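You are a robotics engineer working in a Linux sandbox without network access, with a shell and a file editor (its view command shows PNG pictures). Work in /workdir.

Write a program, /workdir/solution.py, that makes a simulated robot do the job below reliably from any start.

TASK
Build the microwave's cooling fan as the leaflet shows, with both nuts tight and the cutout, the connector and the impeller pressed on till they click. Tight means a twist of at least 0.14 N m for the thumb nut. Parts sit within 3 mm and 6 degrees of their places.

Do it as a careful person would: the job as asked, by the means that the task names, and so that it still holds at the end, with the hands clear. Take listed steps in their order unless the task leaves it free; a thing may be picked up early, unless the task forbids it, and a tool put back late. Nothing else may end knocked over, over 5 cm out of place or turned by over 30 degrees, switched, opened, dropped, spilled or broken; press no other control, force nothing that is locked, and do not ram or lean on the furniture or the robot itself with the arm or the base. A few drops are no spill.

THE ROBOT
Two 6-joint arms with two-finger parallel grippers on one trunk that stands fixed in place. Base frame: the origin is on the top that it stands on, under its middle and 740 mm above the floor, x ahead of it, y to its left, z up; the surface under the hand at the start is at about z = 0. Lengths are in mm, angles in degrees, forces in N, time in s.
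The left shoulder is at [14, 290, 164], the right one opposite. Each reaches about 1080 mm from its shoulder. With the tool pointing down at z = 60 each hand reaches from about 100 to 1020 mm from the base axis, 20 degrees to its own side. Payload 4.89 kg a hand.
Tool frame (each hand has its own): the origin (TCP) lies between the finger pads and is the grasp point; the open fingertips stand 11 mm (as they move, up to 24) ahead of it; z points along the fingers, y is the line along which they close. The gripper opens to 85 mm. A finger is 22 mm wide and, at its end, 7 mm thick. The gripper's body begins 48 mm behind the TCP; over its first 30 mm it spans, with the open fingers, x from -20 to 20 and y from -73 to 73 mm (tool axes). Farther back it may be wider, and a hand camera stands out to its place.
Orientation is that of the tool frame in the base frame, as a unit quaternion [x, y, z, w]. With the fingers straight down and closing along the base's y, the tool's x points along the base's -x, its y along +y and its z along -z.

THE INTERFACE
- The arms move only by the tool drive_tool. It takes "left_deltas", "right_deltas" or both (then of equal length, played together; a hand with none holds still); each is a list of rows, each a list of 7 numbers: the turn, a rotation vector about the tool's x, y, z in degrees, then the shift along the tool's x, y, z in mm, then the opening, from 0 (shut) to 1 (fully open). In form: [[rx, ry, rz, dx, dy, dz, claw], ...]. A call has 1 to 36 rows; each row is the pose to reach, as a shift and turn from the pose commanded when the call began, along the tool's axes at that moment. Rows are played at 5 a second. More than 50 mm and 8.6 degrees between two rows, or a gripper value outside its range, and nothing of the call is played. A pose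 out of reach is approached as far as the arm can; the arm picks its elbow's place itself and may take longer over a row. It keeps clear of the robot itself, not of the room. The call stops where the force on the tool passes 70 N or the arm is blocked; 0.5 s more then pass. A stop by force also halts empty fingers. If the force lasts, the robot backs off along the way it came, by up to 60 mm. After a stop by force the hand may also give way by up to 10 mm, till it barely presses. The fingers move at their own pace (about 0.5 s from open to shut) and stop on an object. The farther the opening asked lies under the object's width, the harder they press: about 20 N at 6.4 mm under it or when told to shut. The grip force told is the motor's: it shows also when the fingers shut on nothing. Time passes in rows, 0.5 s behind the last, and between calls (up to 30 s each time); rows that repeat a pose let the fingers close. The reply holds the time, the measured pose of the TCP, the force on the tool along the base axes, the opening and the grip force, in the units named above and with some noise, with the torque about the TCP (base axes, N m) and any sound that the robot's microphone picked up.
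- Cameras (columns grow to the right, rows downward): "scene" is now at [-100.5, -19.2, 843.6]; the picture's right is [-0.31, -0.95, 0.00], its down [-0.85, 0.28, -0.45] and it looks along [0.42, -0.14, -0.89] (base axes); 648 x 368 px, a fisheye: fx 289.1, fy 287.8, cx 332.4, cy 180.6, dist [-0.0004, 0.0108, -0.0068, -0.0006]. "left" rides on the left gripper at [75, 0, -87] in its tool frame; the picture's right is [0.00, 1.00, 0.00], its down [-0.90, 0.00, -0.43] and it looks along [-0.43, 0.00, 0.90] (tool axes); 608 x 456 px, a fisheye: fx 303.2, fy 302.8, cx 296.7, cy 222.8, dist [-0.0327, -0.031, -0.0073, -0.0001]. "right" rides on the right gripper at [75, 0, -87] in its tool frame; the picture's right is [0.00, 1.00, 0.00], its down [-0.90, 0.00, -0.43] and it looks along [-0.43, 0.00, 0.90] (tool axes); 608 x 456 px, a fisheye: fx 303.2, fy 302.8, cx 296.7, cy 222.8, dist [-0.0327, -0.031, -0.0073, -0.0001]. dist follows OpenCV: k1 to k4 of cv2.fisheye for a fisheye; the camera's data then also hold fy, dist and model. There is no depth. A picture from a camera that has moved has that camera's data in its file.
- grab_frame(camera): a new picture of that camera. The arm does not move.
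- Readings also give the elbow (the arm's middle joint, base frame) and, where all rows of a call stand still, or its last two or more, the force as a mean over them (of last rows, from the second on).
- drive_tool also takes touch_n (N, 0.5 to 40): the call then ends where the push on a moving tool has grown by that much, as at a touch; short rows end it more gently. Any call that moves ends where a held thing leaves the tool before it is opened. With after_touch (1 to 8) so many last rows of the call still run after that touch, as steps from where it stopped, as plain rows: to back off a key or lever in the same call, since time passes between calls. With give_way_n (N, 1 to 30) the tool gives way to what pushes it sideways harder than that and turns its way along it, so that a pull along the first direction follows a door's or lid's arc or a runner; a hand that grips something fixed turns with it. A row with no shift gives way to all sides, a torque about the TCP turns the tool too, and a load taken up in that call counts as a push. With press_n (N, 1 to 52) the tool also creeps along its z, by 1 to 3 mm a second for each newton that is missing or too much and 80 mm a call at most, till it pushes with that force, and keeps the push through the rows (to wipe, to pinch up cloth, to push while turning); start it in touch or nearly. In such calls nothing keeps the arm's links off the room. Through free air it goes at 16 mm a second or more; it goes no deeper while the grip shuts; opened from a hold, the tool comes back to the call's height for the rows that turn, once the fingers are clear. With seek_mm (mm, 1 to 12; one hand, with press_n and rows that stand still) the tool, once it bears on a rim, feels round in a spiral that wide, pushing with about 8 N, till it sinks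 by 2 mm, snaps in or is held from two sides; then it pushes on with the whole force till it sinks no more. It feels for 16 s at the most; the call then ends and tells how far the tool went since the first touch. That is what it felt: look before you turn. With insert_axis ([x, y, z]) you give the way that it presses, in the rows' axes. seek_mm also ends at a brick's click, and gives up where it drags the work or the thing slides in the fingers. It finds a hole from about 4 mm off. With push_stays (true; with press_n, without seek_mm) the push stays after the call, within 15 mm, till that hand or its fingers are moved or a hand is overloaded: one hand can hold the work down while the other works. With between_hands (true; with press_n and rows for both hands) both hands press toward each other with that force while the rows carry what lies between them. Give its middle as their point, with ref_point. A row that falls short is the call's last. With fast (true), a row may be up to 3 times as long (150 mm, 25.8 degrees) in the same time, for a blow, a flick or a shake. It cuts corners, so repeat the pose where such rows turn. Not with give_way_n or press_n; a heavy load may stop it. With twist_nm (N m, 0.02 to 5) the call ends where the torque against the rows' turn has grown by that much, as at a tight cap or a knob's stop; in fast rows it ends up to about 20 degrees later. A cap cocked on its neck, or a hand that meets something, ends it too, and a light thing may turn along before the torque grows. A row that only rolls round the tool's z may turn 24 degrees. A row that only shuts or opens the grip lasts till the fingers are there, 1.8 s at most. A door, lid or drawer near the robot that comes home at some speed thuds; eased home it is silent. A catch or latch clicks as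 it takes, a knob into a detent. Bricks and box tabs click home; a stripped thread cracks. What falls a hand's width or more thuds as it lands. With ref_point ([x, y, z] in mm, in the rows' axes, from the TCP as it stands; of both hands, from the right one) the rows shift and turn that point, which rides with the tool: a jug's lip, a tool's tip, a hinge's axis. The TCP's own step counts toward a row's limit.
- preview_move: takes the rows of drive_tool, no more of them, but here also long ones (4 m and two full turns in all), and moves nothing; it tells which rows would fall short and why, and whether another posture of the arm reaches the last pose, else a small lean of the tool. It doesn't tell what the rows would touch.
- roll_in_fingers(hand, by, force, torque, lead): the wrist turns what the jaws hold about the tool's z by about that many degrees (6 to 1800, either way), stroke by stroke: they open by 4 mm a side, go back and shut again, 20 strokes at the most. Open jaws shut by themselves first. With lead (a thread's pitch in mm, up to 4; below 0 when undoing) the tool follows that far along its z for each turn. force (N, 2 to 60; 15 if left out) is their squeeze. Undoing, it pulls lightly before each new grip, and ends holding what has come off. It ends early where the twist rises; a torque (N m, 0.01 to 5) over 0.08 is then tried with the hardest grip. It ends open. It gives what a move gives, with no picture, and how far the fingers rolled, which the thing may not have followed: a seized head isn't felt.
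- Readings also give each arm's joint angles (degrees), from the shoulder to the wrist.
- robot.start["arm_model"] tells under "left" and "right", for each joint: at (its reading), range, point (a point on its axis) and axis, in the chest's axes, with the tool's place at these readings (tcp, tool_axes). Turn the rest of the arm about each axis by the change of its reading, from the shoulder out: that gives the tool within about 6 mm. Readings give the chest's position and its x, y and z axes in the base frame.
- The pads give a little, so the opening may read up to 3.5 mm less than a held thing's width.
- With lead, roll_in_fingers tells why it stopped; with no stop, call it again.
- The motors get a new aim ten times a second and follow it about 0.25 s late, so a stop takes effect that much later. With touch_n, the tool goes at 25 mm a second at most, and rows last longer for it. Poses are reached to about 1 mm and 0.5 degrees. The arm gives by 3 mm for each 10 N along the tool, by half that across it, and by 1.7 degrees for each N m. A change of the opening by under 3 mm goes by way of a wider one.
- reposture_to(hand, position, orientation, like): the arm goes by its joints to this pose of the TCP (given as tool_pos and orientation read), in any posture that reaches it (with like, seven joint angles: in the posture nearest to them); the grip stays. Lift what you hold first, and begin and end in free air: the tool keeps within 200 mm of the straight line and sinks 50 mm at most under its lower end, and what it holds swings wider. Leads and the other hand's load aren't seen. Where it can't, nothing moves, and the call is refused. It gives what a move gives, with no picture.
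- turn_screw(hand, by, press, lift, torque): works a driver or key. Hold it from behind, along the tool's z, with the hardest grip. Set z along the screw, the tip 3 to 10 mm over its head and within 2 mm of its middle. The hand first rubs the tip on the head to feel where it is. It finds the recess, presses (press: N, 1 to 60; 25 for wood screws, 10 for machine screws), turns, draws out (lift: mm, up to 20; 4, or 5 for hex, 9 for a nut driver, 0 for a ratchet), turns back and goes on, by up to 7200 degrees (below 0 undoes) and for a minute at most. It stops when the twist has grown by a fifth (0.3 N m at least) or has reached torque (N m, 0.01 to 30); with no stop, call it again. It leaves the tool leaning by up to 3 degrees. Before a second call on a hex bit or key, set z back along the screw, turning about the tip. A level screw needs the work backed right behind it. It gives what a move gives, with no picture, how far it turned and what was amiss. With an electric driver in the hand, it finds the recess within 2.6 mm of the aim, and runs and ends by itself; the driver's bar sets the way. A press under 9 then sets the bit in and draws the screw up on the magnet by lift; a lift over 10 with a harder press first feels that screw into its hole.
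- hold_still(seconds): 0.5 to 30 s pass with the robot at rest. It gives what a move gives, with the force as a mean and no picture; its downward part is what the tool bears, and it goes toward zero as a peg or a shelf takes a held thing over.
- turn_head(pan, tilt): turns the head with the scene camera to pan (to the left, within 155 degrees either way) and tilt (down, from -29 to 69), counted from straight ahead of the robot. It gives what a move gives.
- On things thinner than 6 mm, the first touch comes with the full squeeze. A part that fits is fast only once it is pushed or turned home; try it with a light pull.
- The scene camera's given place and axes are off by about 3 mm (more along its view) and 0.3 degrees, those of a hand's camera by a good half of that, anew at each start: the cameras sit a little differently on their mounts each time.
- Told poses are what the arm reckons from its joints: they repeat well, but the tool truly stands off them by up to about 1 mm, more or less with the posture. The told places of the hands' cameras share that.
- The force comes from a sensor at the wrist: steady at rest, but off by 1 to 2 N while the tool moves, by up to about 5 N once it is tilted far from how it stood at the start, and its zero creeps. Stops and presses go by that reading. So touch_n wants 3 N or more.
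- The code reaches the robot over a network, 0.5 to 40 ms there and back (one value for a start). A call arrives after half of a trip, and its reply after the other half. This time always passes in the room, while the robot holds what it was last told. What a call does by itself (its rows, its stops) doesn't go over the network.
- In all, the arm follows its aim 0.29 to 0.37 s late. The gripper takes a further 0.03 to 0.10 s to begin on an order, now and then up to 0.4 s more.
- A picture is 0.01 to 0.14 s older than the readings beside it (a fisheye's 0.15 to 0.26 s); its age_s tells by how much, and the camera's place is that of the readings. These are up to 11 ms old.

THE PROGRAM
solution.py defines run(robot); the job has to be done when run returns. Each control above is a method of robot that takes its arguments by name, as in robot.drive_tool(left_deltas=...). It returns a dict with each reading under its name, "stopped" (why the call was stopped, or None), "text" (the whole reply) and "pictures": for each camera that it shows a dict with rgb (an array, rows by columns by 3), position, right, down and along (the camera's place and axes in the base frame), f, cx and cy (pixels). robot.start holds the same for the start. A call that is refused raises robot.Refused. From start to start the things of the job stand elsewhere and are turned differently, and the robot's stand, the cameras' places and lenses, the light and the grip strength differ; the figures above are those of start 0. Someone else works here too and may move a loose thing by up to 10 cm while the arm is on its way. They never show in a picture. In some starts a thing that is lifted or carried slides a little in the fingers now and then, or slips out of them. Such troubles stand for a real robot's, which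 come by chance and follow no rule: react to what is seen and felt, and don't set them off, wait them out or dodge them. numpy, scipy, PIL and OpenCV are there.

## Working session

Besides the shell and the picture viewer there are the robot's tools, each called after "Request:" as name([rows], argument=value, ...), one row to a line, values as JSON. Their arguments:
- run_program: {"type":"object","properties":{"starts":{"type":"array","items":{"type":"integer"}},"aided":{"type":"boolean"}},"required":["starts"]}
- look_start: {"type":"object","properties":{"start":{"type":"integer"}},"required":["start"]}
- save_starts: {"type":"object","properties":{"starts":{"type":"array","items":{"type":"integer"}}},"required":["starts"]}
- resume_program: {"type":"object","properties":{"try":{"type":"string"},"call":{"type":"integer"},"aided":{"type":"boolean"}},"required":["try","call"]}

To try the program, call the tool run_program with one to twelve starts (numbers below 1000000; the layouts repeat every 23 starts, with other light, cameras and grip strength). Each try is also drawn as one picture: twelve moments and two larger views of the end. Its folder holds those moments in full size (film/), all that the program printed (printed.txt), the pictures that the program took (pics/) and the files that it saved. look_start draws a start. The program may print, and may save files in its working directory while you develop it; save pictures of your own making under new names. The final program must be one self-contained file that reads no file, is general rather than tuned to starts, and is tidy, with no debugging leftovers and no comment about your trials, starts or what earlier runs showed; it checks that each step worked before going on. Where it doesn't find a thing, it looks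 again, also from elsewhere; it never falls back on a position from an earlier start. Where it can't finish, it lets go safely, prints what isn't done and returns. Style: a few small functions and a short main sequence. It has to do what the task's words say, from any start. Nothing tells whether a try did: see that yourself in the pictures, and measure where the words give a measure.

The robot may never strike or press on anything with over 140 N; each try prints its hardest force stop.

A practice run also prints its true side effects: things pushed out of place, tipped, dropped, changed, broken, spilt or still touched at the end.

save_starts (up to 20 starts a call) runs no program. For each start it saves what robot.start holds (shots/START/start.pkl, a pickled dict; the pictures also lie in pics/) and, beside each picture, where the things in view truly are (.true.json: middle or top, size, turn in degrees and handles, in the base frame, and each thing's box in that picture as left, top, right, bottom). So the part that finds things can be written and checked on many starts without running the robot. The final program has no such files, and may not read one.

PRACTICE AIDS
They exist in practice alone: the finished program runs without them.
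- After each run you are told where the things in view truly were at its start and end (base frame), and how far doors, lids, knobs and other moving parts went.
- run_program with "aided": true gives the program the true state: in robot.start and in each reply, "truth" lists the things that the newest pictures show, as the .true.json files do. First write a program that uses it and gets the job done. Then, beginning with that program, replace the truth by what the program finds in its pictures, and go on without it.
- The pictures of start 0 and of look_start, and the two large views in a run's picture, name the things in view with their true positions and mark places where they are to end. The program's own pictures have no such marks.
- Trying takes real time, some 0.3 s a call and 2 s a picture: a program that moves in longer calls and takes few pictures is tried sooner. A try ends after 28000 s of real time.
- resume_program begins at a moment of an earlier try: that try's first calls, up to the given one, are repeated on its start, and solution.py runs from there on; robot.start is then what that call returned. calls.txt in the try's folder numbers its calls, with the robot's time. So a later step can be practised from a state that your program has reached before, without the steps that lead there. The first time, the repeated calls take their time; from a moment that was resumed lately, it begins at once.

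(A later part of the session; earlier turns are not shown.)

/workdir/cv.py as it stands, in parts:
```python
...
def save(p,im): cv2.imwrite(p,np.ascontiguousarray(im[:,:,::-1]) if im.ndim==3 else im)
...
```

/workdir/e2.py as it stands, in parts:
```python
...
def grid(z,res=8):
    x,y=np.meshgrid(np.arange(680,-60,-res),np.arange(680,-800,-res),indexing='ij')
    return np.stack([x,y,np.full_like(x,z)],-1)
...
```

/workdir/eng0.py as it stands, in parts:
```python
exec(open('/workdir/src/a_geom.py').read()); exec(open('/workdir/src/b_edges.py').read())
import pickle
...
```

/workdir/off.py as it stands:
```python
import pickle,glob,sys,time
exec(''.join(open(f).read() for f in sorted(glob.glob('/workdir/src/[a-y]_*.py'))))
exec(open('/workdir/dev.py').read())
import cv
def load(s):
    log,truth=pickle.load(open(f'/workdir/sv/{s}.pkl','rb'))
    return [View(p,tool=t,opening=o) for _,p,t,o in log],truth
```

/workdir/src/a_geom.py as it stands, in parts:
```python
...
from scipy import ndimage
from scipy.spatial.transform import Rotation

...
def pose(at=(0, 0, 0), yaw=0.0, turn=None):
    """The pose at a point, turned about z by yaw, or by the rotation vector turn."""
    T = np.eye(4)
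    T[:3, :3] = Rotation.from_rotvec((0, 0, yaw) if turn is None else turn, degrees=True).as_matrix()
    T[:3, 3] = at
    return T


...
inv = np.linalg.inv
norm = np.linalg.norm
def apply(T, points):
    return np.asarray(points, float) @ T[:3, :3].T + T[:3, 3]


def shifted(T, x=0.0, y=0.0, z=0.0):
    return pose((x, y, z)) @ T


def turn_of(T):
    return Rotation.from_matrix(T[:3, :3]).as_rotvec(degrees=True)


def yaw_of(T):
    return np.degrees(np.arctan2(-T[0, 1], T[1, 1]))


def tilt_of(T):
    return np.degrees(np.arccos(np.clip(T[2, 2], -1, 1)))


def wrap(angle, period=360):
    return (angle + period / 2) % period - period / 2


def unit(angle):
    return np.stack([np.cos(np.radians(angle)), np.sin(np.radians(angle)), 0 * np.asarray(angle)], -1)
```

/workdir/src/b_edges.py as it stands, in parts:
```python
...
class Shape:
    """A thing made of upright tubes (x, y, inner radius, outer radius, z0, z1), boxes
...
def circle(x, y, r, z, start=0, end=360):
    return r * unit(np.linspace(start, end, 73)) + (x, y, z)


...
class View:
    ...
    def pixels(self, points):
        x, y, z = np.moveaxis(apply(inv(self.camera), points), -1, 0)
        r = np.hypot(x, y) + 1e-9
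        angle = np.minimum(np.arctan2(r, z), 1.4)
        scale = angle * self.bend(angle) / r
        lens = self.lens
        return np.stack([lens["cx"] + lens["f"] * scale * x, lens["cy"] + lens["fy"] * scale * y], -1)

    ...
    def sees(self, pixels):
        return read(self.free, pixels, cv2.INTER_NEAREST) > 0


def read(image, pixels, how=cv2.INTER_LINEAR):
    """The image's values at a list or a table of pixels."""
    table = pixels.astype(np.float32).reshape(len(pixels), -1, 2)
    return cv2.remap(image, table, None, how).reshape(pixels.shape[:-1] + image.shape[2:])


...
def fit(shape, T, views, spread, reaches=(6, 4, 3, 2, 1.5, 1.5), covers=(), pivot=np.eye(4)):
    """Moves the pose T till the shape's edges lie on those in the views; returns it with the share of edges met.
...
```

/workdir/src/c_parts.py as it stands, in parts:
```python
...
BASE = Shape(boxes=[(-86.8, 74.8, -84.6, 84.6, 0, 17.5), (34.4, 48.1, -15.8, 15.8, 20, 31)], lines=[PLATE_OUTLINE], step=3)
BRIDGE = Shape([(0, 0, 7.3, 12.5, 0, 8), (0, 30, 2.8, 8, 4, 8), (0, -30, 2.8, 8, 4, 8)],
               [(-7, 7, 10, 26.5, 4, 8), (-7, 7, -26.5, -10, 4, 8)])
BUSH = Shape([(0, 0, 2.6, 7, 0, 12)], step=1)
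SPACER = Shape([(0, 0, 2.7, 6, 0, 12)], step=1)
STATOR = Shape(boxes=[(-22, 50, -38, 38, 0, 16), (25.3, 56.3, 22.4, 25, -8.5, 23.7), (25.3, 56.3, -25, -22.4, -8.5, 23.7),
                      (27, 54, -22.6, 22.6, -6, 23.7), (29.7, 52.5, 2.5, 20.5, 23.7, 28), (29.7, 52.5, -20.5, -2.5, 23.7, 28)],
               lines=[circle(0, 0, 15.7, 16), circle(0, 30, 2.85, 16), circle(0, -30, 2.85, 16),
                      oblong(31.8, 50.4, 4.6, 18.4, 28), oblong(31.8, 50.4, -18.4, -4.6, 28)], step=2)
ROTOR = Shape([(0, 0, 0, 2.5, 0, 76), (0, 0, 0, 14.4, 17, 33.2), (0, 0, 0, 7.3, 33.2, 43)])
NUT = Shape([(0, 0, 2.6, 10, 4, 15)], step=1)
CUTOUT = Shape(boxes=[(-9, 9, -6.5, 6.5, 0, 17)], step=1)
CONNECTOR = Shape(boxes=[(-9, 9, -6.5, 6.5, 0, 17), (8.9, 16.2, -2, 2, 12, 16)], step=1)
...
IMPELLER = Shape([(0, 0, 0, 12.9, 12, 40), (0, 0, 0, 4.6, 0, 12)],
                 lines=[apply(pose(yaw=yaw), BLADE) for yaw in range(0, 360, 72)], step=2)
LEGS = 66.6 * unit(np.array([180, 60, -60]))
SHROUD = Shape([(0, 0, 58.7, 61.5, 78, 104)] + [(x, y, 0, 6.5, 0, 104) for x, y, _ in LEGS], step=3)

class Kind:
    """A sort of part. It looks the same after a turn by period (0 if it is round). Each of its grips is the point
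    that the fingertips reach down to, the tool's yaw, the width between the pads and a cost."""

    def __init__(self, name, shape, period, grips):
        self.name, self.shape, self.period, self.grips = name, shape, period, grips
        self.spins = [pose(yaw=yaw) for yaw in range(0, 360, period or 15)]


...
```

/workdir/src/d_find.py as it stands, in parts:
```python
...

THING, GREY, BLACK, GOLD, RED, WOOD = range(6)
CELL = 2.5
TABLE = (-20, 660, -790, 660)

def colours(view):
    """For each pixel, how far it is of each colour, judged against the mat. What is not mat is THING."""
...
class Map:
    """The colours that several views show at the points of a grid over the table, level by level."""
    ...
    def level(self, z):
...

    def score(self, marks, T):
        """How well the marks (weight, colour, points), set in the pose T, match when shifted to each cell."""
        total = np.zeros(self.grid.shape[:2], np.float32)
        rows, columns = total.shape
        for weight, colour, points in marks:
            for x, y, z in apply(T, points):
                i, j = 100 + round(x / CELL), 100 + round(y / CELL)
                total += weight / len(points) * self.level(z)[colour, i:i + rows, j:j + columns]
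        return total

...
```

View /workdir/v/a.png

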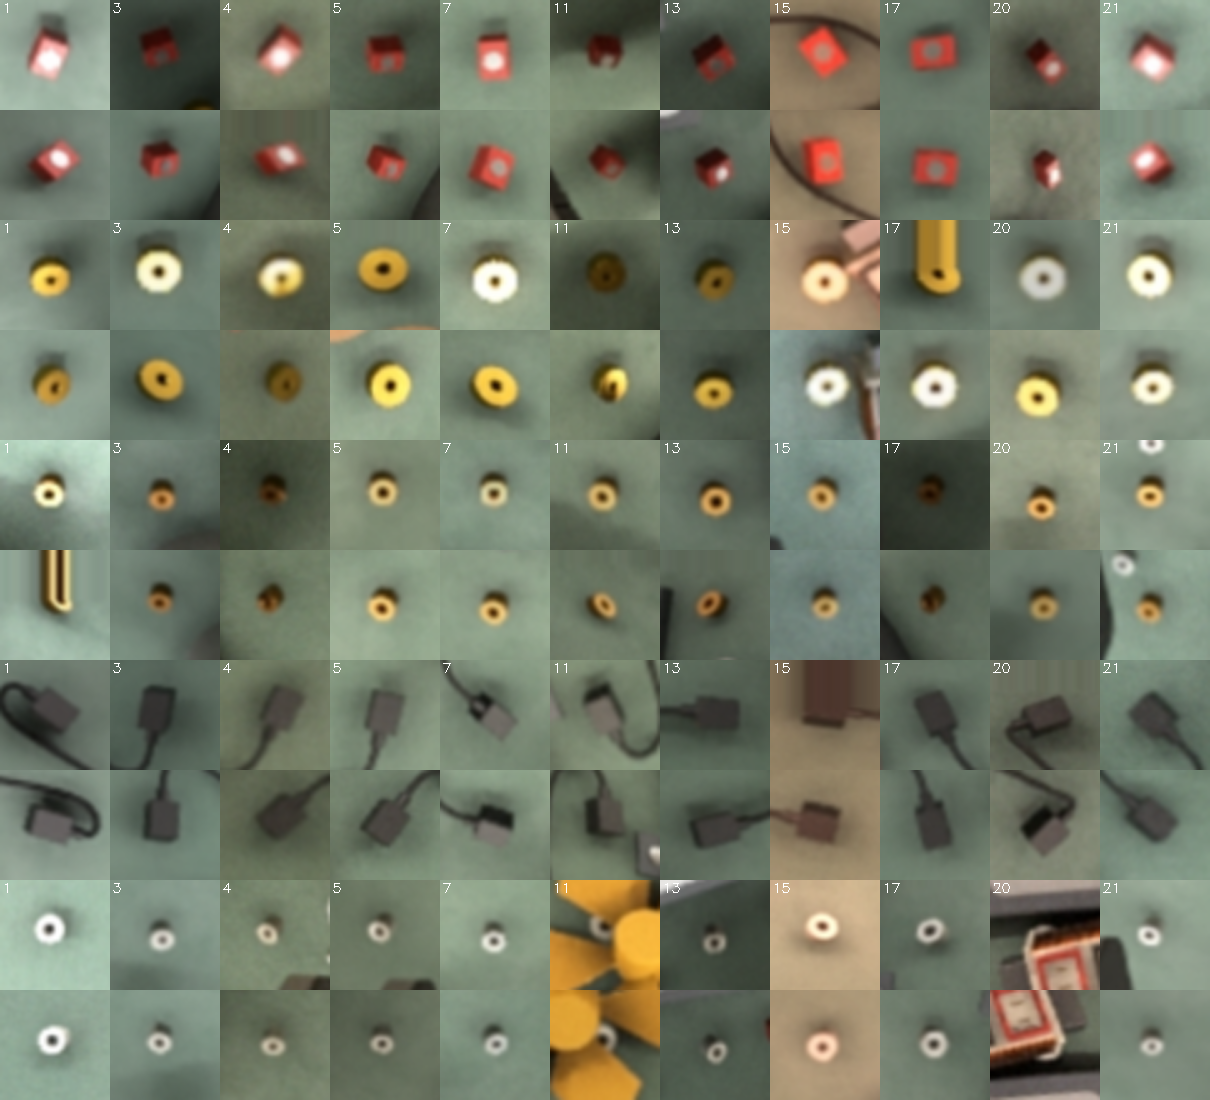

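```bash
cd /workdir; python3 - <<'EOF'
s=open('src/c_parts.py').read()
s=s[:s.index('class Kind:')]
s+='''STUDS = Shape([(0, y, 0, 2.5, 20, 83) for y in (30, -30)] + [(x, y, 0, 2.5, 20, 33) for x, y, _ in LEGS],
              [(-87, 75, -85, 85, 15, 20), (34, 48, -16, 16, 20, 31), (40, 78, -112, -85, 0, 22)], step=3)
LEAFLET = Shape(lines=[[(s / 2, -210, s * 0.866), (s / 2, 210, s * 0.866)] for s in range(0, 310, 12)], step=12)

THING, GREY, BLACK, GOLD, RED, WOOD = range(6)


def lying(shape, tilt=0, roll=0, z=0):
    """The shape rolled about its axis, tipped about y and laid on the height z."""
    T = pose(turn=(0, tilt, 0)) @ pose(yaw=roll)
    return shifted(T, z=z - apply(T, shape.points)[:, 2].min())


class Kind:
    """A sort of part: how many there are, its shape, the turn after which it looks the same (0 if it is round),
    the weights of its colours, the ways it may lie (tilt, roll, height), and its grips (the point that the
    fingertips reach down to, the tool's yaw, the width between the pads, a cost)."""

    def __init__(self, name, count, shape, period, colours, rests, grips):
        self.name, self.count, self.shape, self.period, self.colours, self.grips = name, count, shape, period, colours, grips
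        self.rests = [lying(shape, *rest) for rest in rests]
        self.spins = [pose(yaw=yaw) for yaw in range(0, 360, period or 15)]


UPRIGHT = [(0, 0, 0)]
bridge = Kind("bearing bridge", 2, BRIDGE, 180, {GREY: 1}, UPRIGHT,
              [((0, 0, 1.5), 90 + off, 25, abs(off) / 5) for off in (0, 15, -15, 30, -30)])
bush = Kind("bronze bush", 2, BUSH, 0, {THING: 0.6, GOLD: 0.7, RED: -0.3}, UPRIGHT, [((0, 0, 6), 0, 14, 0)])
spacer = Kind("nylon spacer", 4, SPACER, 0, {GREY: 1, GOLD: -1}, UPRIGHT, [((0, 0, 3), 0, 12, 0)])
stator = Kind("stator", 1, STATOR, 360, {THING: 1, GOLD: -1, WOOD: -0.3}, [(-10, 0, 0), (0, 0, 10)],
              [((18, 0, 3), yaw, 76, 0) for yaw in (0, 180)])
rotor = Kind("rotor", 1, ROTOR, 0, {GREY: 1, BLACK: 0.5}, [(0, 0, 0), (0, 0, 10), (90, 0, 0)], [((0, 0, 35.5), 0, 14.6, 0)])
nut = Kind("thumb nut", 2, NUT, 0, {THING: 0.7, GOLD: 0.4, RED: -1, BLACK: -0.5}, UPRIGHT, [((0, 0, 6), 0, 20, 0)])
connector = Kind("motor connector", 1, CONNECTOR, 360, {BLACK: 1.1, GREY: 0.6}, UPRIGHT,
                 [((0, 0, 8), yaw, 13, 0) for yaw in (0, 180)])
cutout = Kind("thermal cutout", 1, CUTOUT, 180, {THING: 0.4, RED: 1}, UPRIGHT, [((0, 0, 8), 90, 18, 0), ((0, 0, 8), 0, 13, 5)])
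impeller = Kind("impeller", 1, IMPELLER, 72, {GOLD: 1}, [(0, 0, 0), (0, 0, 10)], [((0, 0, 32), 0, 26, 0)])
shroud = Kind("fan shroud", 1, SHROUD, 120, {BLACK: 1.2, GREY: 0.4}, UPRIGHT + [(78, roll, 0) for roll in range(0, 120, 20)],
              [((60.1, 0, 94), yaw, 3, 0) for yaw in (90, -90)])
KINDS = [impeller, stator, shroud, bridge, rotor, cutout, nut, connector, bush, spacer]


class Part:
    def __init__(self, kind, T, score=0.0):
        self.kind, self.T, self.score = kind, T, score

    @property
    def cloud(self):
        return apply(self.T, self.kind.shape.cloud)


'''
s=s.replace('NUT = Shape([(0, 0, 2.6, 10, 4, 15)], step=1)','NUT = Shape([(0, 0, 2.6, 10, 7, 15), (0, 0, 0, 5, 0, 7)], step=1)')
open('src/c_parts.py','w').write(s)
s=open('src/d_find.py').read()
s=s.replace('THING, GREY, BLACK, GOLD, RED, WOOD = range(6)\n','')
s=s[:s.index('    def score(self')]
s+='''    def mean(self, points, colours):
        """For each cell: the weighted colours at the points, shifted to that cell, on average."""
        total = np.zeros(self.grid.shape[:2], np.float32)
        rows, columns = total.shape
        for x, y, z in points:
            i, j = 100 + round(x / CELL), 100 + round(y / CELL)
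            for colour, weight in colours.items():
                total += weight / len(points) * self.level(z)[colour, i:i + rows, j:j + columns]
        return total

    def search(self, cloud, colours, yaws, count, allowed=True):
        """The best places and yaws for a cloud of these colours with bare mat around it, as (score, pose)."""
        inside, outside = marks(cloud)
        scores = np.array([self.mean(apply(pose(yaw=yaw), inside), colours)
                           - 0.8 * self.mean(apply(pose(yaw=yaw), outside), {THING: 1}) for yaw in yaws])
        best, found = np.where(allowed, scores.max(0), -9), []
        for _ in range(count):
            cell = np.unravel_index(best.argmax(), best.shape)
            found.append((best[cell], pose(self.grid[cell], yaws[scores[:, cell[0], cell[1]].argmax()])))
            best[norm(self.grid - self.grid[cell], axis=2) < 15] = -9
        return found

    def gap(self, cloud):
        """For each cell: how far it lies beside the cloud."""
        return KDTree(cloud[:, :2]).query(self.grid[..., :2], distance_upper_bound=200)[0]


def spread_out(points, count):
    """So many of the points, each as far as may be from the others."""
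    picked, gaps = [], norm(points - points.mean(0), axis=1)
    for _ in range(count):
        picked.append(points[gaps.argmax()])
        gaps = np.minimum(gaps, norm(points - picked[-1], axis=1)) if len(picked) > 1 else norm(points - picked[0], axis=1)
    return np.array(picked)


def marks(cloud):
    """Some points a little within the cloud, and some a little beside it."""
    tree, flat = KDTree(cloud), KDTree(cloud[:, :2])
    inside = np.array([cloud[near].mean(0) for near in tree.query_ball_point(spread_out(cloud, 32), 8)])
    around = np.vstack([inside + 14 * unit(angle) for angle in range(0, 360, 30)])
    return inside, spread_out(around[flat.query(around[:, :2])[0] > 7], 32)


def nearest(views, T, count=3):
    """The views that show the pose best."""
    seeing = [view for view in views if view.sees(view.pixels(T[None, :3, 3]))[0]]
    return sorted(seeing, key=lambda view: norm(view.camera[:3, 3] - T[:3, 3]))[:count]


def settle(kind, T, views):
    """Fits a part that lies about in the pose T to the views; returns the pose and the share of edges met."""
    views = nearest(views, T)
    if not views:
        return T, 0.0
    large = kind.shape.size > 90 or tilt_of(T) > 45
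    spread = (5, 5, 5, 6, 6, 6) if large else (4, 4, 0.5, 0, 0, 10 * bool(kind.period))
    scale = 350 / norm(views[0].camera[:3, 3] - T[:3, 3])
    reaches = np.array((10, 8, 6, 4, 3, 2, 1.5) if large else (4, 3, 2, 1.5)) * np.r_[[max(scale, 1)] * (2 + 3 * large), 1, 1]
    return fit(kind.shape, T, views, spread, reaches, pivot=pose((kind.shape.low + kind.shape.high) / 2))


def candidates(kind, chart, allowed, count):
    """Parts of this kind that the chart may show, the likeliest first."""
    guesses, views = [], [view for view, *_ in chart.views]
    for rest in kind.rests:
        period = kind.period if tilt_of(rest) < 45 else 360
        yaws = np.arange(0, period or 1, np.clip(600 / kind.shape.size, 6, 20))
        guesses += [(score, T @ rest) for score, T in chart.search(apply(rest, kind.shape.cloud), kind.colours, yaws, count, allowed)]
    found = []
    for score, T in sorted(guesses, key=lambda guess: -guess[0])[:count + len(kind.rests) - 1]:
        if score > 0.15:
            middle = pose(apply(T, (kind.shape.low + kind.shape.high) / 2))
            turns = range(0, 360, 90) if kind is stator else (0, 180) if kind is connector or tilt_of(T) > 45 else (0,)
            T, share = max((settle(kind, middle @ pose(yaw=yaw) @ inv(middle) @ T, views) for yaw in turns), key=lambda pair: pair[1])
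            found.append(Part(kind, T, min(score, 0.7) + share))
            found[-1].dbg = (score, share)
    return sorted(found, key=lambda part: -part.score)


def find_fixture(chart):
    """The pose of the bolted base, with the share of its edges met."""
    guesses = chart.search(STUDS.cloud[STUDS.cloud[:, 2] < 25], {GREY: 1, BLACK: 1}, np.arange(-42, 43, 3), 2)
    views = [view for view, *_ in chart.views]
    return max((fit(BASE, T @ pose((x, y, 0)), nearest(views, T), (6, 6, 0.5, 0, 0, 3), (5, 4, 3, 2, 1.5))
                for _, T in guesses for x, y in ((0, 0), (6, 6), (6, -6), (-6, 6), (-6, -6))), key=lambda pair: pair[1])


def find_leaflet(chart):
    cloud = LEAFLET.cloud[LEAFLET.cloud[:, 2] < 40]
    return chart.search(cloud, {THING: 1}, np.arange(-30, 31, 2), 1, chart.grid[..., 0] > 400)[0][1]


'''
open('src/d_find.py','w').write(s)
s=open('src/a_geom.py').read()
s=s.replace('from scipy.spatial.transform','from scipy.spatial import KDTree\nfrom scipy.spatial.transform')
open('src/a_geom.py','w').write(s)
EOF
cat >> dev.py <<'EOF'
BYNAME={k.name:k for k in KINDS}
def from_truth(t):
    k=BYNAME[t['name']]; c=np.array(t['centre']); yaw=t['yaw']+90
    T=pose(c,yaw)
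    if k is stator: T=T@pose(turn=(0,-t['tilt'],0))
    mid=(k.shape.low+k.shape.high)/2
    if k is connector: mid[0]=0
    return Part(k,T@pose(-mid))
def middle_of(p):
    mid=(p.kind.shape.low+p.kind.shape.high)/2
    if p.kind is connector: mid[0]=0
    return apply(p.T,mid)
EOF
cat > e5.py <<'EOF'
exec(open('/workdir/off.py').read())
out={}
for s in range(23):
    vs,tr=load(s); t0=time.time(); m=Map(vs); T,q=find_fixture(m); o=f'{s} {T[:3,3]} {yaw_of(T):.1f} {q:.2f}'; ms=[]
    for g in (vs[:4],vs[4:]):
        T2,q=fit(BASE,T,g,(3,3,.5,.1,.1,1,2,2,2,.25,.25,.25),(4,3,2,2,1.5,1.5)); ms.append(inv(g[0].told)@g[0].camera); o+=f' | {T2[:3,3]} {yaw_of(T2):.1f} {q:.2f}'
    Lf=find_leaflet(m); o+=f' leaf {Lf[:2,3]} {yaw_of(Lf):.0f}'+''.join(f" true {t['centre'][:2]} {t['yaw']+90}" for t in tr if t['name']=='leaflet')
    out[s]=(T2,ms,Lf); print(o,'%.0fs'%(time.time()-t0),flush=True)
pickle.dump(out,open('sv/cal.pkl','wb'))
EOF
python3 e5.py
```

```text
0 [295.09 -71.53  -0.35] 0.0 0.59 | [295.21 -70.67  -0.31] -0.0 0.83 | [295.16 -70.52  -0.29] -0.0 0.84 leaf [555. -90.] 2 1s
1 [ 296.58 -117.54   -0.34] 0.1 0.65 | [ 295.59 -119.46   -0.4 ] 0.1 0.88 | [ 294.37 -118.52   -0.36] -0.1 0.84 leaf [515. -60.] -6 1s
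2 [295.37  79.7   -0.28] -0.0 0.66 | [295.81  80.08  -0.04] 0.0 0.82 | [295.42  79.55  -0.17] -0.1 0.77 leaf [520. 175.] -2 1s
3 [ 301.06 -118.49   -0.3 ] -0.1 0.43 | [ 303.27 -120.21   -0.26] -0.2 0.73 | [ 299.4  -120.28   -0.51] 0.1 0.64 leaf [ 637.5 -115. ] -0 true [609.0, -116.0] 0.0 1s
4 [ 298.99 -124.54    0.41] 0.5 0.49 | [ 300.09 -119.78    0.48] 0.0 0.74 | [ 298.91 -123.63    0.45] -0.1 0.53 leaf [ 537.5 -215. ] -6 true [635.0, -228.0] -6.0 1s
5 [ 296.62 -120.01   -0.32] 0.1 0.63 | [ 299.25 -119.41   -0.39] 0.0 0.79 | [ 295.03 -119.51   -0.28] -0.1 0.86 leaf [ 535.  -127.5] 4 true [630.0, -121.0] 5.0 2s
6 [295.33  80.59  -0.37] -0.2 0.76 | [295.61  80.06  -0.46] 0.0 0.88 | [296.15  80.    -0.39] -0.1 0.81 leaf [640.  45.] -0 2s
7 [293.73 -68.9   -1.23] -0.0 0.52 | [295.16 -70.19  -1.2 ] -0.1 0.83 | [295.26 -69.96  -1.27] -0.0 0.87 leaf [537.5 -97.5] -6 1s
8 [294.57 -70.03  -1.87] -0.2 0.73 | [295.35 -70.79  -1.95] -0.1 0.85 | [295.16 -70.93  -1.83] -0.1 0.83 leaf [637.5  -5. ] -0 true [640.0, -51.0] 1.0 1s
9 [ 294.09 -118.07   -0.9 ] -0.2 0.77 | [ 293.59 -120.24   -0.98] -0.0 0.89 | [ 294.21 -119.4    -0.78] -0.1 0.86 leaf [ 477.5 -235. ] -0 true [573.0, -234.0] 1.0 2s
10 [294.88 -18.11   0.13] 0.1 0.77 | [294.85 -20.26   0.11] -0.0 0.81 | [295.23 -19.33   0.17] -0.1 0.87 leaf [545.  30.] -0 1s
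11 [ 297.98 -121.21    0.56] -0.1 0.47 | [ 295.33 -120.85    0.34] -0.1 0.70 | [ 298.97 -121.22    0.62] 0.1 0.69 leaf [ 637.5 -172.5] -0 true [638.0, -173.0] -8.0 1s
12 [ 293.86 -216.76   -0.39] -0.2 0.62 | [ 296.14 -220.46   -0.43] 0.1 0.83 | [ 295.66 -217.84   -0.43] -0.0 0.66 leaf [ 492.5 -100. ] -4 true [585.0, -112.0] -4.0 1s
13 [ 293.14 -219.34   -0.71] -0.2 0.85 | [ 294.39 -220.87   -0.78] -0.0 0.84 | [ 293.45 -219.68   -0.73] -0.0 0.85 leaf [ 537.5 -280. ] 2 1s
14 [294.14  83.12  -0.63] -0.2 0.55 | [294.27  80.66  -0.7 ] -0.1 0.84 | [295.36  83.66  -0.78] 0.0 0.72 leaf [637.5  -5. ] -0 true [599.0, -43.0] 5.0 1s
15 [ 296.66 -219.97    2.6 ] 0.0 0.67 | [ 295.66 -219.99    2.35] 0.1 0.81 | [ 294.46 -220.91    2.67] -0.0 0.84 leaf [ 640.  -167.5] -0 1s
16 [ 295.17 -118.59   -0.05] 0.1 0.48 | [ 294.52 -120.77   -0.32] 0.0 0.73 | [ 293.68 -120.41    0.15] 0.0 0.81 leaf [ 637.5 -127.5] -0 1s
17 [ 295.76 -120.06   -1.29] -0.2 0.86 | [ 295.36 -120.93   -1.26] -0.1 0.84 | [ 295.69 -120.02   -1.25] -0.1 0.84 leaf [ 502.5 -135. ] -4 true [597.0, -140.0] -4.0 1s
18 [ 297.35 -119.69   -0.81] -0.1 0.45 | [ 294.49 -119.93   -0.88] 0.0 0.86 | [ 298.42 -118.77   -0.71] 0.0 0.76 leaf [ 640.  -177.5] -0 1s
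19 [ 294.29 -118.06   -0.42] -0.2 0.66 | [ 295.26 -120.83   -0.51] -0.0 0.82 | [ 294.34 -120.33   -0.49] 0.1 0.84 leaf [ 537.5 -162.5] -2 true [632.0, -165.0] -1.0 2s
20 [ 293.81 -118.35   -1.08] 0.0 0.59 | [ 294.72 -119.38   -1.25] 0.0 0.80 | [ 294.97 -119.42   -0.75] -0.0 0.82 leaf [640.   57.5] -0 true [645.0, 3.0] -2.0 1s
21 [296.42 -18.45   0.64] 0.2 0.51 | [294.84 -19.62   0.45] 0.1 0.84 | [295.53 -18.6    0.79] -0.0 0.81 leaf [467.5  27.5] -0 2s
22 [ 295.2  -120.04   -0.42] -0.1 0.65 | [ 293.59 -120.43   -0.53] 0.0 0.87 | [ 293.34 -119.     -0.48] -0.3 0.82 leaf [ 507.5 -202.5] -6 1s
```

```bash
cd /workdir; sed -i 's/TABLE = (-20, 660, -790, 660)/TABLE = (-20, 700, -790, 660)/; s/chart.grid\[..., 0\] > 400)/abs(chart.grid[..., 0] - 510) < 100)/' src/d_find.py
cat >> src/d_find.py <<'EOF'
def identify(chart, wanted, known):
    """Finds the wanted parts ({kind: how many}) in the chart, apart from the known clouds."""
    gap, found = chart.gap(np.vstack(known)), []
    for kind in [kind for kind in wanted if kind.shape.size > 70]:
        for part in candidates(kind, chart, (gap > 3) | (kind is not bridge), wanted[kind] + 1)[:wanted[kind]]:
            if part.score > 0.7:
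                found.append(part)
                gap = np.minimum(gap, chart.gap(part.cloud))
    small = [part for kind in wanted if kind.shape.size <= 70 for part in candidates(kind, chart, gap > 5, wanted[kind] + 3)]
    for part in sorted(small, key=lambda part: -part.score):
        if (part.score > 0.7 and sum(other.kind is part.kind for other in found) < wanted[part.kind]
                and all(norm(other.T[:2, 3] - part.T[:2, 3]) > 13 for other in found)):
            found.append(part)
        else:
            REJ.append(part)
    return found
REJ=[]


EOF
cat > e5.py <<'EOF'
exec(open('/workdir/off.py').read())
old=pickle.load(open('sv/cal.pkl','rb')); out={}
for s in range(23):
    vs,tr=load(s); T=pose((295,round((old[s][0][1,3]+20)/50)*50-20,0)); ms=[]; o=f'{s}'
    for g in (vs[:4],vs[4:]):
        T2,q=fit(BASE,T,g,(.1,.1,.1,.01,.01,.01,2,2,2,.25,.25,.25),(5,4,3,2,2,1.5,1.5)); ms.append(inv(g[0].told)@g[0].camera); o+=f' | {q:.2f} {ms[-1][:3,3]} {turn_of(ms[-1])}'
    Lf=find_leaflet(Map(vs)); o+=f' leaf {Lf[:2,3]} {yaw_of(Lf):.0f}'+''.join(f" true {t['centre'][:2]} {t['yaw']+90}" for t in tr if t['name']=='leaflet')
    out[s]=(T,ms,Lf); print(o,flush=True)
pickle.dump(out,open('sv/cal.pkl','wb'))
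EOF
python3 e5.py | cut -c1-170
cat > e6.py <<'EOF'
exec(open('/workdir/off.py').read())
cal=pickle.load(open('sv/cal.pkl','rb')); stats={}
for s in (map(int,sys.argv[1:]) if sys.argv[1:] else range(23)):
    vs,tr=load(s); B,ms,Lf=cal[s]; t0=time.time(); REJ.clear()
    for k,v in enumerate(vs): v.camera=v.told@ms[k//4]
    m=Map(vs); found=identify(m,{k:k.count for k in KINDS},[apply(B,STUDS.cloud),apply(Lf,LEAFLET.cloud)]); o=''
    tr=[t for t in tr if t['name'] in BYNAME]; used=set()
    for t in tr:
        c=[p for p in found if p.kind.name==t['name'] and norm(middle_of(p)[:2]-t['centre'][:2])<12]
        if not c: o+=f" MISS {t['name']}{t['centre'][:2]}"+''.join(f"[{p.kind.name} {np.array(p.dbg)}]" for p in REJ if norm(middle_of(p)[:2]-t['centre'][:2])<12); continue
        p=c[0]; used.add(id(p)); dy=abs(wrap(yaw_of(p.T)-t['yaw']-90,p.kind.period)) if p.kind.period and t['tilt']<45 and p.kind is not impeller else 0
        e=(*p.dbg,norm(middle_of(p)-t['centre']),dy,abs(tilt_of(p.T)-t['tilt'])); stats.setdefault(t['name'],[]).append(e)
        if e[2]>5 or dy>6 or e[4]>3: o+=f" off {t['name']}{np.array(e)}"
    o+=''.join(f" FALSE {p.kind.name}{p.T[:2,3]}{np.array(p.dbg)}" for p in found if id(p) not in used)
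    fr=[p for p in REJ if all(norm(p.T[:2,3]-t['centre'][:2])>12 or (t['name']!=p.kind.name and False) for t in tr)]
    print(s,o,' bestrej %.2f'%max([p.score for p in fr],default=0),'%.0fs'%(time.time()-t0),flush=True)
for n,e in stats.items(): print(f'{n:16s}',len(e),'min',np.min(e,0)[:2],'med',np.median(e,0),'max',np.max(e,0)[2:])
EOF
python3 e6.py
```

```text
0 | 0.83 [ 0.05 -0.11  1.19] [-0.14 -0.19  0.21] | 0.84 [-0.57 -0.12  0.11] [-0.05 -0.16  0.04] leaf [555. -90.] 2
1 | 0.88 [ 1.18  2.61 -1.17] [-0.1  -0.08  0.06] | 0.72 [ 0.84 -0.59  1.65] [-0.25  0.1   0.15] leaf [515. -60.] -6
2 | 0.80 [ 0.21 -1.2   2.98] [-0.03  0.11 -0.09] | 0.77 [-1.    0.16  1.17] [ 0.06 -0.06 -0.15] leaf [520.  177.5] -2
3 | 0.85 [ 0.79 -1.12  0.12] [-0.18  0.18 -0.04] | 0.79 [ 1.48  2.04 -2.9 ] [-0.29  0.26 -0.1 ] leaf [ 515. -120.] -0 true [609.0, -116.0] 0.0
4 | 0.81 [1.04 3.04 3.44] [-0.02 -0.1   0.09] | 0.67 [-1.8   1.25  2.15] [-0.27 -0.06  0.1 ] leaf [ 540.  -217.5] -6 true [635.0, -228.0] -6.0
5 | 0.85 [ 1.07  3.31 -0.25] [-0.15  0.   -0.23] | 0.86 [0.08 1.35 1.17] [ 0.08 -0.02  0.15] leaf [ 535.  -127.5] 4 true [630.0, -121.0] 5.0
6 | 0.87 [ 0.06 -0.43 -2.48] [-0.08 -0.07  0.15] | 0.81 [ 0.33 -0.29 -1.24] [ 0.    0.14 -0.19] leaf [565.   -2.5] -2
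7 | 0.83 [1.48 2.36 0.44] [-0.19 -0.09 -0.01] | 0.86 [-0.07 -0.64 -2.23] [0.01 0.1  0.09] leaf [537.5 -97.5] -6
8 | 0.84 [ 0.97 -0.05 -2.19] [-0.15 -0.04 -0.19] | 0.78 [ 0.46  0.25 -1.91] [0.04 0.03 0.08] leaf [545.  -47.5] -0 true [640.0, -51.0] 1.0
9 | 0.90 [ 0.63  1.39 -1.16] [ 0.03  0.19 -0.21] | 0.86 [ 2.48 -0.25  1.58] [ 0.02  0.01 -0.1 ] leaf [ 477.5 -230. ] -0 true [573.0, -234.0] 1.0
10 | 0.80 [ 1.76 -0.54 -0.01] [-0.14  0.14 -0.26] | 0.84 [ 0.08 -0.64  1.5 ] [0.07 0.19 0.05] leaf [542.5  30. ] -0
11 | 0.69 [ 0.8   0.31 -2.2 ] [-0.11  0.05 -0.  ] | 0.75 [0.55 1.48 2.33] [-0.21  0.06 -0.08] leaf [ 542.5 -165. ] -8 true [638.0, -173.0] -8.0
12 | 0.83 [ 0.42 -0.34 -1.11] [-0.1  -0.03  0.07] | 0.70 [ 1.25 -0.99 -2.4 ] [0.02 0.26 0.03] leaf [ 490.  -102.5] -4 true [585.0, -112.0] -4.0
13 | 0.84 [ 1.18  0.43 -0.66] [-0.05  0.04 -0.14] | 0.69 [ 0.4   0.46 -0.77] [ 0.13  0.09 -0.4 ] leaf [ 537.5 -277.5] 2
14 | 0.83 [-1.15  0.77 -2.29] [-0.14  0.05 -0.35] | 0.81 [ 2.57 -2.55 -1.53] [-0.19  0.04 -0.2 ] leaf [505. -45.] 4 true [599.0, -43.0] 5.0
15 | 0.81 [ 1.14  2.28 -0.84] [-0.07 -0.11  0.24] | 0.83 [-0.04 -0.66  4.56] [-0.09  0.13  0.26] leaf [ 565. -185.] 4
16 | 0.73 [ 0.35  1.95 -2.71] [-0.01  0.02 -0.04] | 0.72 [ 1.16 -0.39  3.81] [ 0.05 -0.01  0.28] leaf [ 540. -150.] 8
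17 | 0.85 [0.9  0.1  0.71] [-0.22  0.08 -0.15] | 0.83 [ 0.06 -0.75 -1.15] [-0.22  0.03 -0.03] leaf [ 502.5 -135. ] -4 true [597.0, -140.0] -4.0
18 | 0.87 [-0.27  1.08 -1.55] [-0.04  0.08 -0.24] | 0.62 [ 1.9  -0.86  4.95] [-0.44  0.12  0.1 ] leaf [ 555. -180.] 2
19 | 0.82 [ 1.66 -0.54 -1.35] [-0.19  0.06 -0.28] | 0.84 [ 2.92 -0.26 -1.78] [-0.18  0.06 -0.08] leaf [ 537.5 -162.5] -0 true [632.0, -165.0] -1.0
20 | 0.79 [ 0.1   1.79 -4.32] [ 0.06  0.04 -0.11] | 0.82 [ 1.1  -2.92  3.77] [ 0.09 -0.06 -0.06] leaf [550.  10.] -2 true [645.0, 3.0] -2.0
21 | 0.84 [ 0.76  2.42 -2.23] [-0.08  0.03 -0.09] | 0.71 [ 2.53 -2.69  4.15] [-0.31 -0.18  0.08] leaf [467.5  25. ] -0
22 | 0.87 [-0.2   0.16 -1.4 ] [ 0.09  0.14 -0.39] | 0.72 [-0.08  1.02 -0.52] [ 0.08 -0.01 -0.1 ] leaf [ 507.5 -202.5] -6
0  MISS stator[335.0, 60.0] off fan shroud[ 0.47  0.77 11.15  0.07  0.28] MISS impeller[301.0, -343.0] FALSE stator[13.25 20.63][0.69 0.32]  bestrej 1.21 10s
1  MISS bronze bush[209.0, 288.0] off fan shroud[0.54 0.8  9.37 0.23 0.13] off impeller[0.53 0.81 5.91 0.   0.29] FALSE bronze bush[ 172.39 -475.  ][0.88 0.26]  bestrej 1.26 13s
2  MISS rotor[356.0, 330.0] off fan shroud[ 0.69  0.7  11.42  0.    0.29] FALSE rotor[135.97  67.94][0.7  0.47]  bestrej 1.19 12s
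3  MISS rotor[419.0, 119.0] MISS fan shroud[190.0, -587.0] FALSE rotor[163.27 275.79][0.74 0.49]  bestrej 1.17 11s
4  MISS rotor[172.0, 172.0] off fan shroud[ 0.58  0.74 11.16  0.29  0.22] MISS impeller[409.0, -72.0] FALSE rotor[307.59  74.98][0.71 0.43]  bestrej 1.15 12s
5  MISS stator[177.0, -76.0] off nylon spacer[0.96 0.55 5.21 0.   0.  ] off fan shroud[0.79 0.85 9.67 0.1  0.12] FALSE stator[ 657.26 -309.66][0.69 0.49]  bestrej 1.23 11s
6  MISS stator[466.0, 298.0] off fan shroud[0.75 0.79 9.84 0.57 0.14] FALSE stator[ 25.   -12.75][0.69 0.3 ]  bestrej 1.18 11s
7  MISS nylon spacer[182.0, 431.0] off fan shroud[0.59 0.81 9.9  0.03 0.22] MISS thumb nut[133.0, -159.0] MISS motor connector[221.0, -204.0] off impeller[0.44 0.33 1.17 0.   3.8 ] FALSE nylon spacer[692.94 111.29][0.74 0.58] FALSE motor connector[ 356.29 -646.37][0.78 0.43] FALSE thumb nut[ 450.81 -364.82][0.76 0.31]  bestrej 1.15 11s
8  MISS rotor[333.0, 260.0] off fan shroud[ 0.47  0.83 10.49  0.39  1.24] MISS thumb nut[136.0, -134.0] FALSE rotor[134.68  65.  ][0.75 0.48] FALSE thumb nut[428.3   14.94][0.72 0.28]  bestrej 1.23 11s
9  off rotor[0.78 0.57 9.98 0.   0.  ] off thumb nut[0.96 0.45 5.68 0.   0.  ]  bestrej 1.10 10s
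10  MISS stator[347.0, 118.0] MISS rotor[233.0, 354.0] MISS nylon spacer[402.0, 13.0][nylon spacer [0.92 0.58]] off fan shroud[0.59 0.79 9.95 0.29 0.17] off impeller[0.4  0.34 4.22 0.   4.22] FALSE stator[25.85  2.02][0.68 0.33] FALSE rotor[693.86 178.87][0.73 0.49] FALSE nylon spacer[ 694.44 -214.27][0.75 0.63]  bestrej 1.15 10s
11  MISS stator[176.0, -31.0] MISS rotor[241.0, 242.0] MISS nylon spacer[409.0, -86.0] MISS fan shroud[195.0, -549.0] MISS impeller[391.0, -99.0] MISS nylon spacer[92.0, 296.0] FALSE stator[17.08 16.05][0.69 0.33] FALSE fan shroud[ 257.82 -470.87][0.41 0.4 ] FALSE rotor[ 74.23 226.9 ][0.77 0.55] FALSE nylon spacer[ 691.52 -389.42][0.67 0.42] FALSE nylon spacer[299.03 -20.07][0.7  0.35]  bestrej 1.12 10s
12  MISS fan shroud[130.0, -670.0] off thermal cutout[0.94 0.74 1.62 8.88 0.  ] MISS impeller[372.0, -516.0]  bestrej 1.07 11s
13  off stator[0.74 0.69 5.31 0.46 2.39] MISS fan shroud[340.0, -701.0] off thermal cutout[ 1.11  0.5   1.53 63.64  0.  ] off impeller[0.42 0.34 3.15 0.   3.96] FALSE fan shroud[ 104.65 -392.7 ][0.46 0.24]  bestrej 1.18 11s
14  MISS rotor[234.0, 443.0] off nylon spacer[0.98 0.65 5.29 0.   0.  ] off fan shroud[ 0.44  0.78 10.64  0.09  0.39] off impeller[ 0.38  0.32  8.35  0.   10.54] FALSE rotor[56.61 74.07][0.78 0.52]  bestrej 1.09 10s
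15  MISS fan shroud[161.0, -673.0] MISS thumb nut[187.0, -39.0] MISS thumb nut[234.0, -386.0] off motor connector[  0.91   0.77   1.63 179.76   0.  ] MISS impeller[429.0, -596.0] FALSE thumb nut[ 462.82 -564.93][0.78 0.36] FALSE thumb nut[ 413.32 -556.12][0.76 0.33]  bestrej 1.09 10s
16  MISS stator[325.0, 1.0] MISS rotor[153.0, 247.0] MISS fan shroud[204.0, -591.0] off thermal cutout[ 0.95  0.41  3.43 77.78  0.  ] off motor connector[  0.76   0.48   2.33 162.78   0.  ] MISS impeller[404.0, -389.0] FALSE stator[ 19.06 -16.88][0.7  0.26] FALSE rotor[219.73   7.71][0.75 0.4 ]  bestrej 1.16 10s
17  MISS stator[352.0, 148.0] MISS fan shroud[207.0, -588.0] FALSE stator[34.26  1.9 ][0.73 0.38] FALSE fan shroud[ 62.32 371.68][0.44 0.29]  bestrej 1.18 10s
18  MISS fan shroud[229.0, -642.0] MISS impeller[321.0, -378.0] FALSE fan shroud[ 76.93 377.75][0.42 0.32]  bestrej 1.20 11s
19  MISS fan shroud[248.0, -594.0] off impeller[ 0.34  0.4  13.97  0.    1.17]  bestrej 1.10 11s
20  MISS stator[416.0, -142.0] MISS nylon spacer[383.0, -170.0] off fan shroud[ 0.58  0.83 10.08  0.14  0.2 ] MISS thumb nut[214.0, 43.0] MISS motor connector[256.0, -366.0] MISS impeller[190.0, -130.0] FALSE stator[16.92 -8.05][0.72 0.29] FALSE motor connector[ 371.43 -646.81][0.82 0.47] FALSE nylon spacer[294.34 -19.65][0.71 0.37] FALSE thumb nut[ 181.12 -171.23][0.74 0.33]  bestrej 1.06 12s
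21  MISS stator[348.0, 286.0] MISS rotor[261.0, 343.0] MISS thumb nut[209.0, 165.0] FALSE stator[23.51 21.62][0.71 0.3 ] FALSE rotor[209.66 428.09][0.74 0.51] FALSE thumb nut[ 411.77 -226.46][0.74 0.37]  bestrej 1.13 12s
22  MISS fan shroud[134.0, -595.0] off impeller[ 0.4   0.36  3.26  0.   13.11] FALSE fan shroud[ 77.33 373.17][0.4  0.31]  bestrej 1.20 11s
rotor            14 min [0.59 0.57] med [0.76 0.77 0.91 0.   0.  ] max [9.98 0.   0.  ]
bearing bridge   46 min [0.8  0.62] med [0.97 0.74 0.76 0.25 0.  ] max [2.33 0.92 0.  ]
bronze bush      45 min [0.81 0.71] med [1.16 0.9  0.93 0.   0.  ] max [2.26 0.   0.  ]
nylon spacer     87 min [0.72 0.5 ] med [0.94 0.85 0.85 0.   0.  ] max [5.29 0.   0.  ]
fan shroud       13 min [0.44 0.65] med [0.59 0.79 9.95 0.2  0.22] max [11.42  0.57  1.24]
thumb nut        40 min [0.67 0.45] med [1.02 0.85 0.98 0.   0.  ] max [5.68 0.   0.  ]
thermal cutout   23 min [0.9  0.41] med [1.12 0.78 1.12 0.89 0.  ] max [ 3.56 77.78  0.  ]
motor connector  21 min [0.68 0.48] med [0.88 0.69 1.12 1.66 0.  ] max [  2.85 179.76   0.  ]
stator           14 min [0.7  0.69] med [0.73 0.75 1.5  0.4  0.79] max [5.31 1.34 2.39]
impeller         15 min [0.29 0.32] med [0.4  0.4  3.05 0.   1.37] max [13.97  0.   13.11]
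```

```bash
cd /workdir; python3 - <<'EOF'
exec(open('/workdir/off.py').read())
cal=pickle.load(open('sv/cal.pkl','rb'))
ims=[]
for s,k in ((22,6),(3,6),(13,5)):
    vs,tr=load(s); B,ms,Lf=cal[s]; v=vs[k]; v.camera=v.told@ms[k//4]
    x,y=np.meshgrid(np.arange(120,-120,-.6),np.arange(130,-130,-.6),indexing='ij'); P=apply(B,np.dstack([x,y,0*x+(18 if s!=3 else 5)]))
    im=read(v.image,v.pixels(P)).astype(np.uint8).copy()
    for a in range(-120,121,20):
        for b in range(-120,121,20): cv2.circle(im,(int((130-b)/.6),int((120-a)/.6)),1,(255,0,0) if a*b==0 else (255,255,0),-1)
    ims.append(im)
cv.save('v/a.png',np.hstack(ims))
EOF
```

```text
(no output)
```

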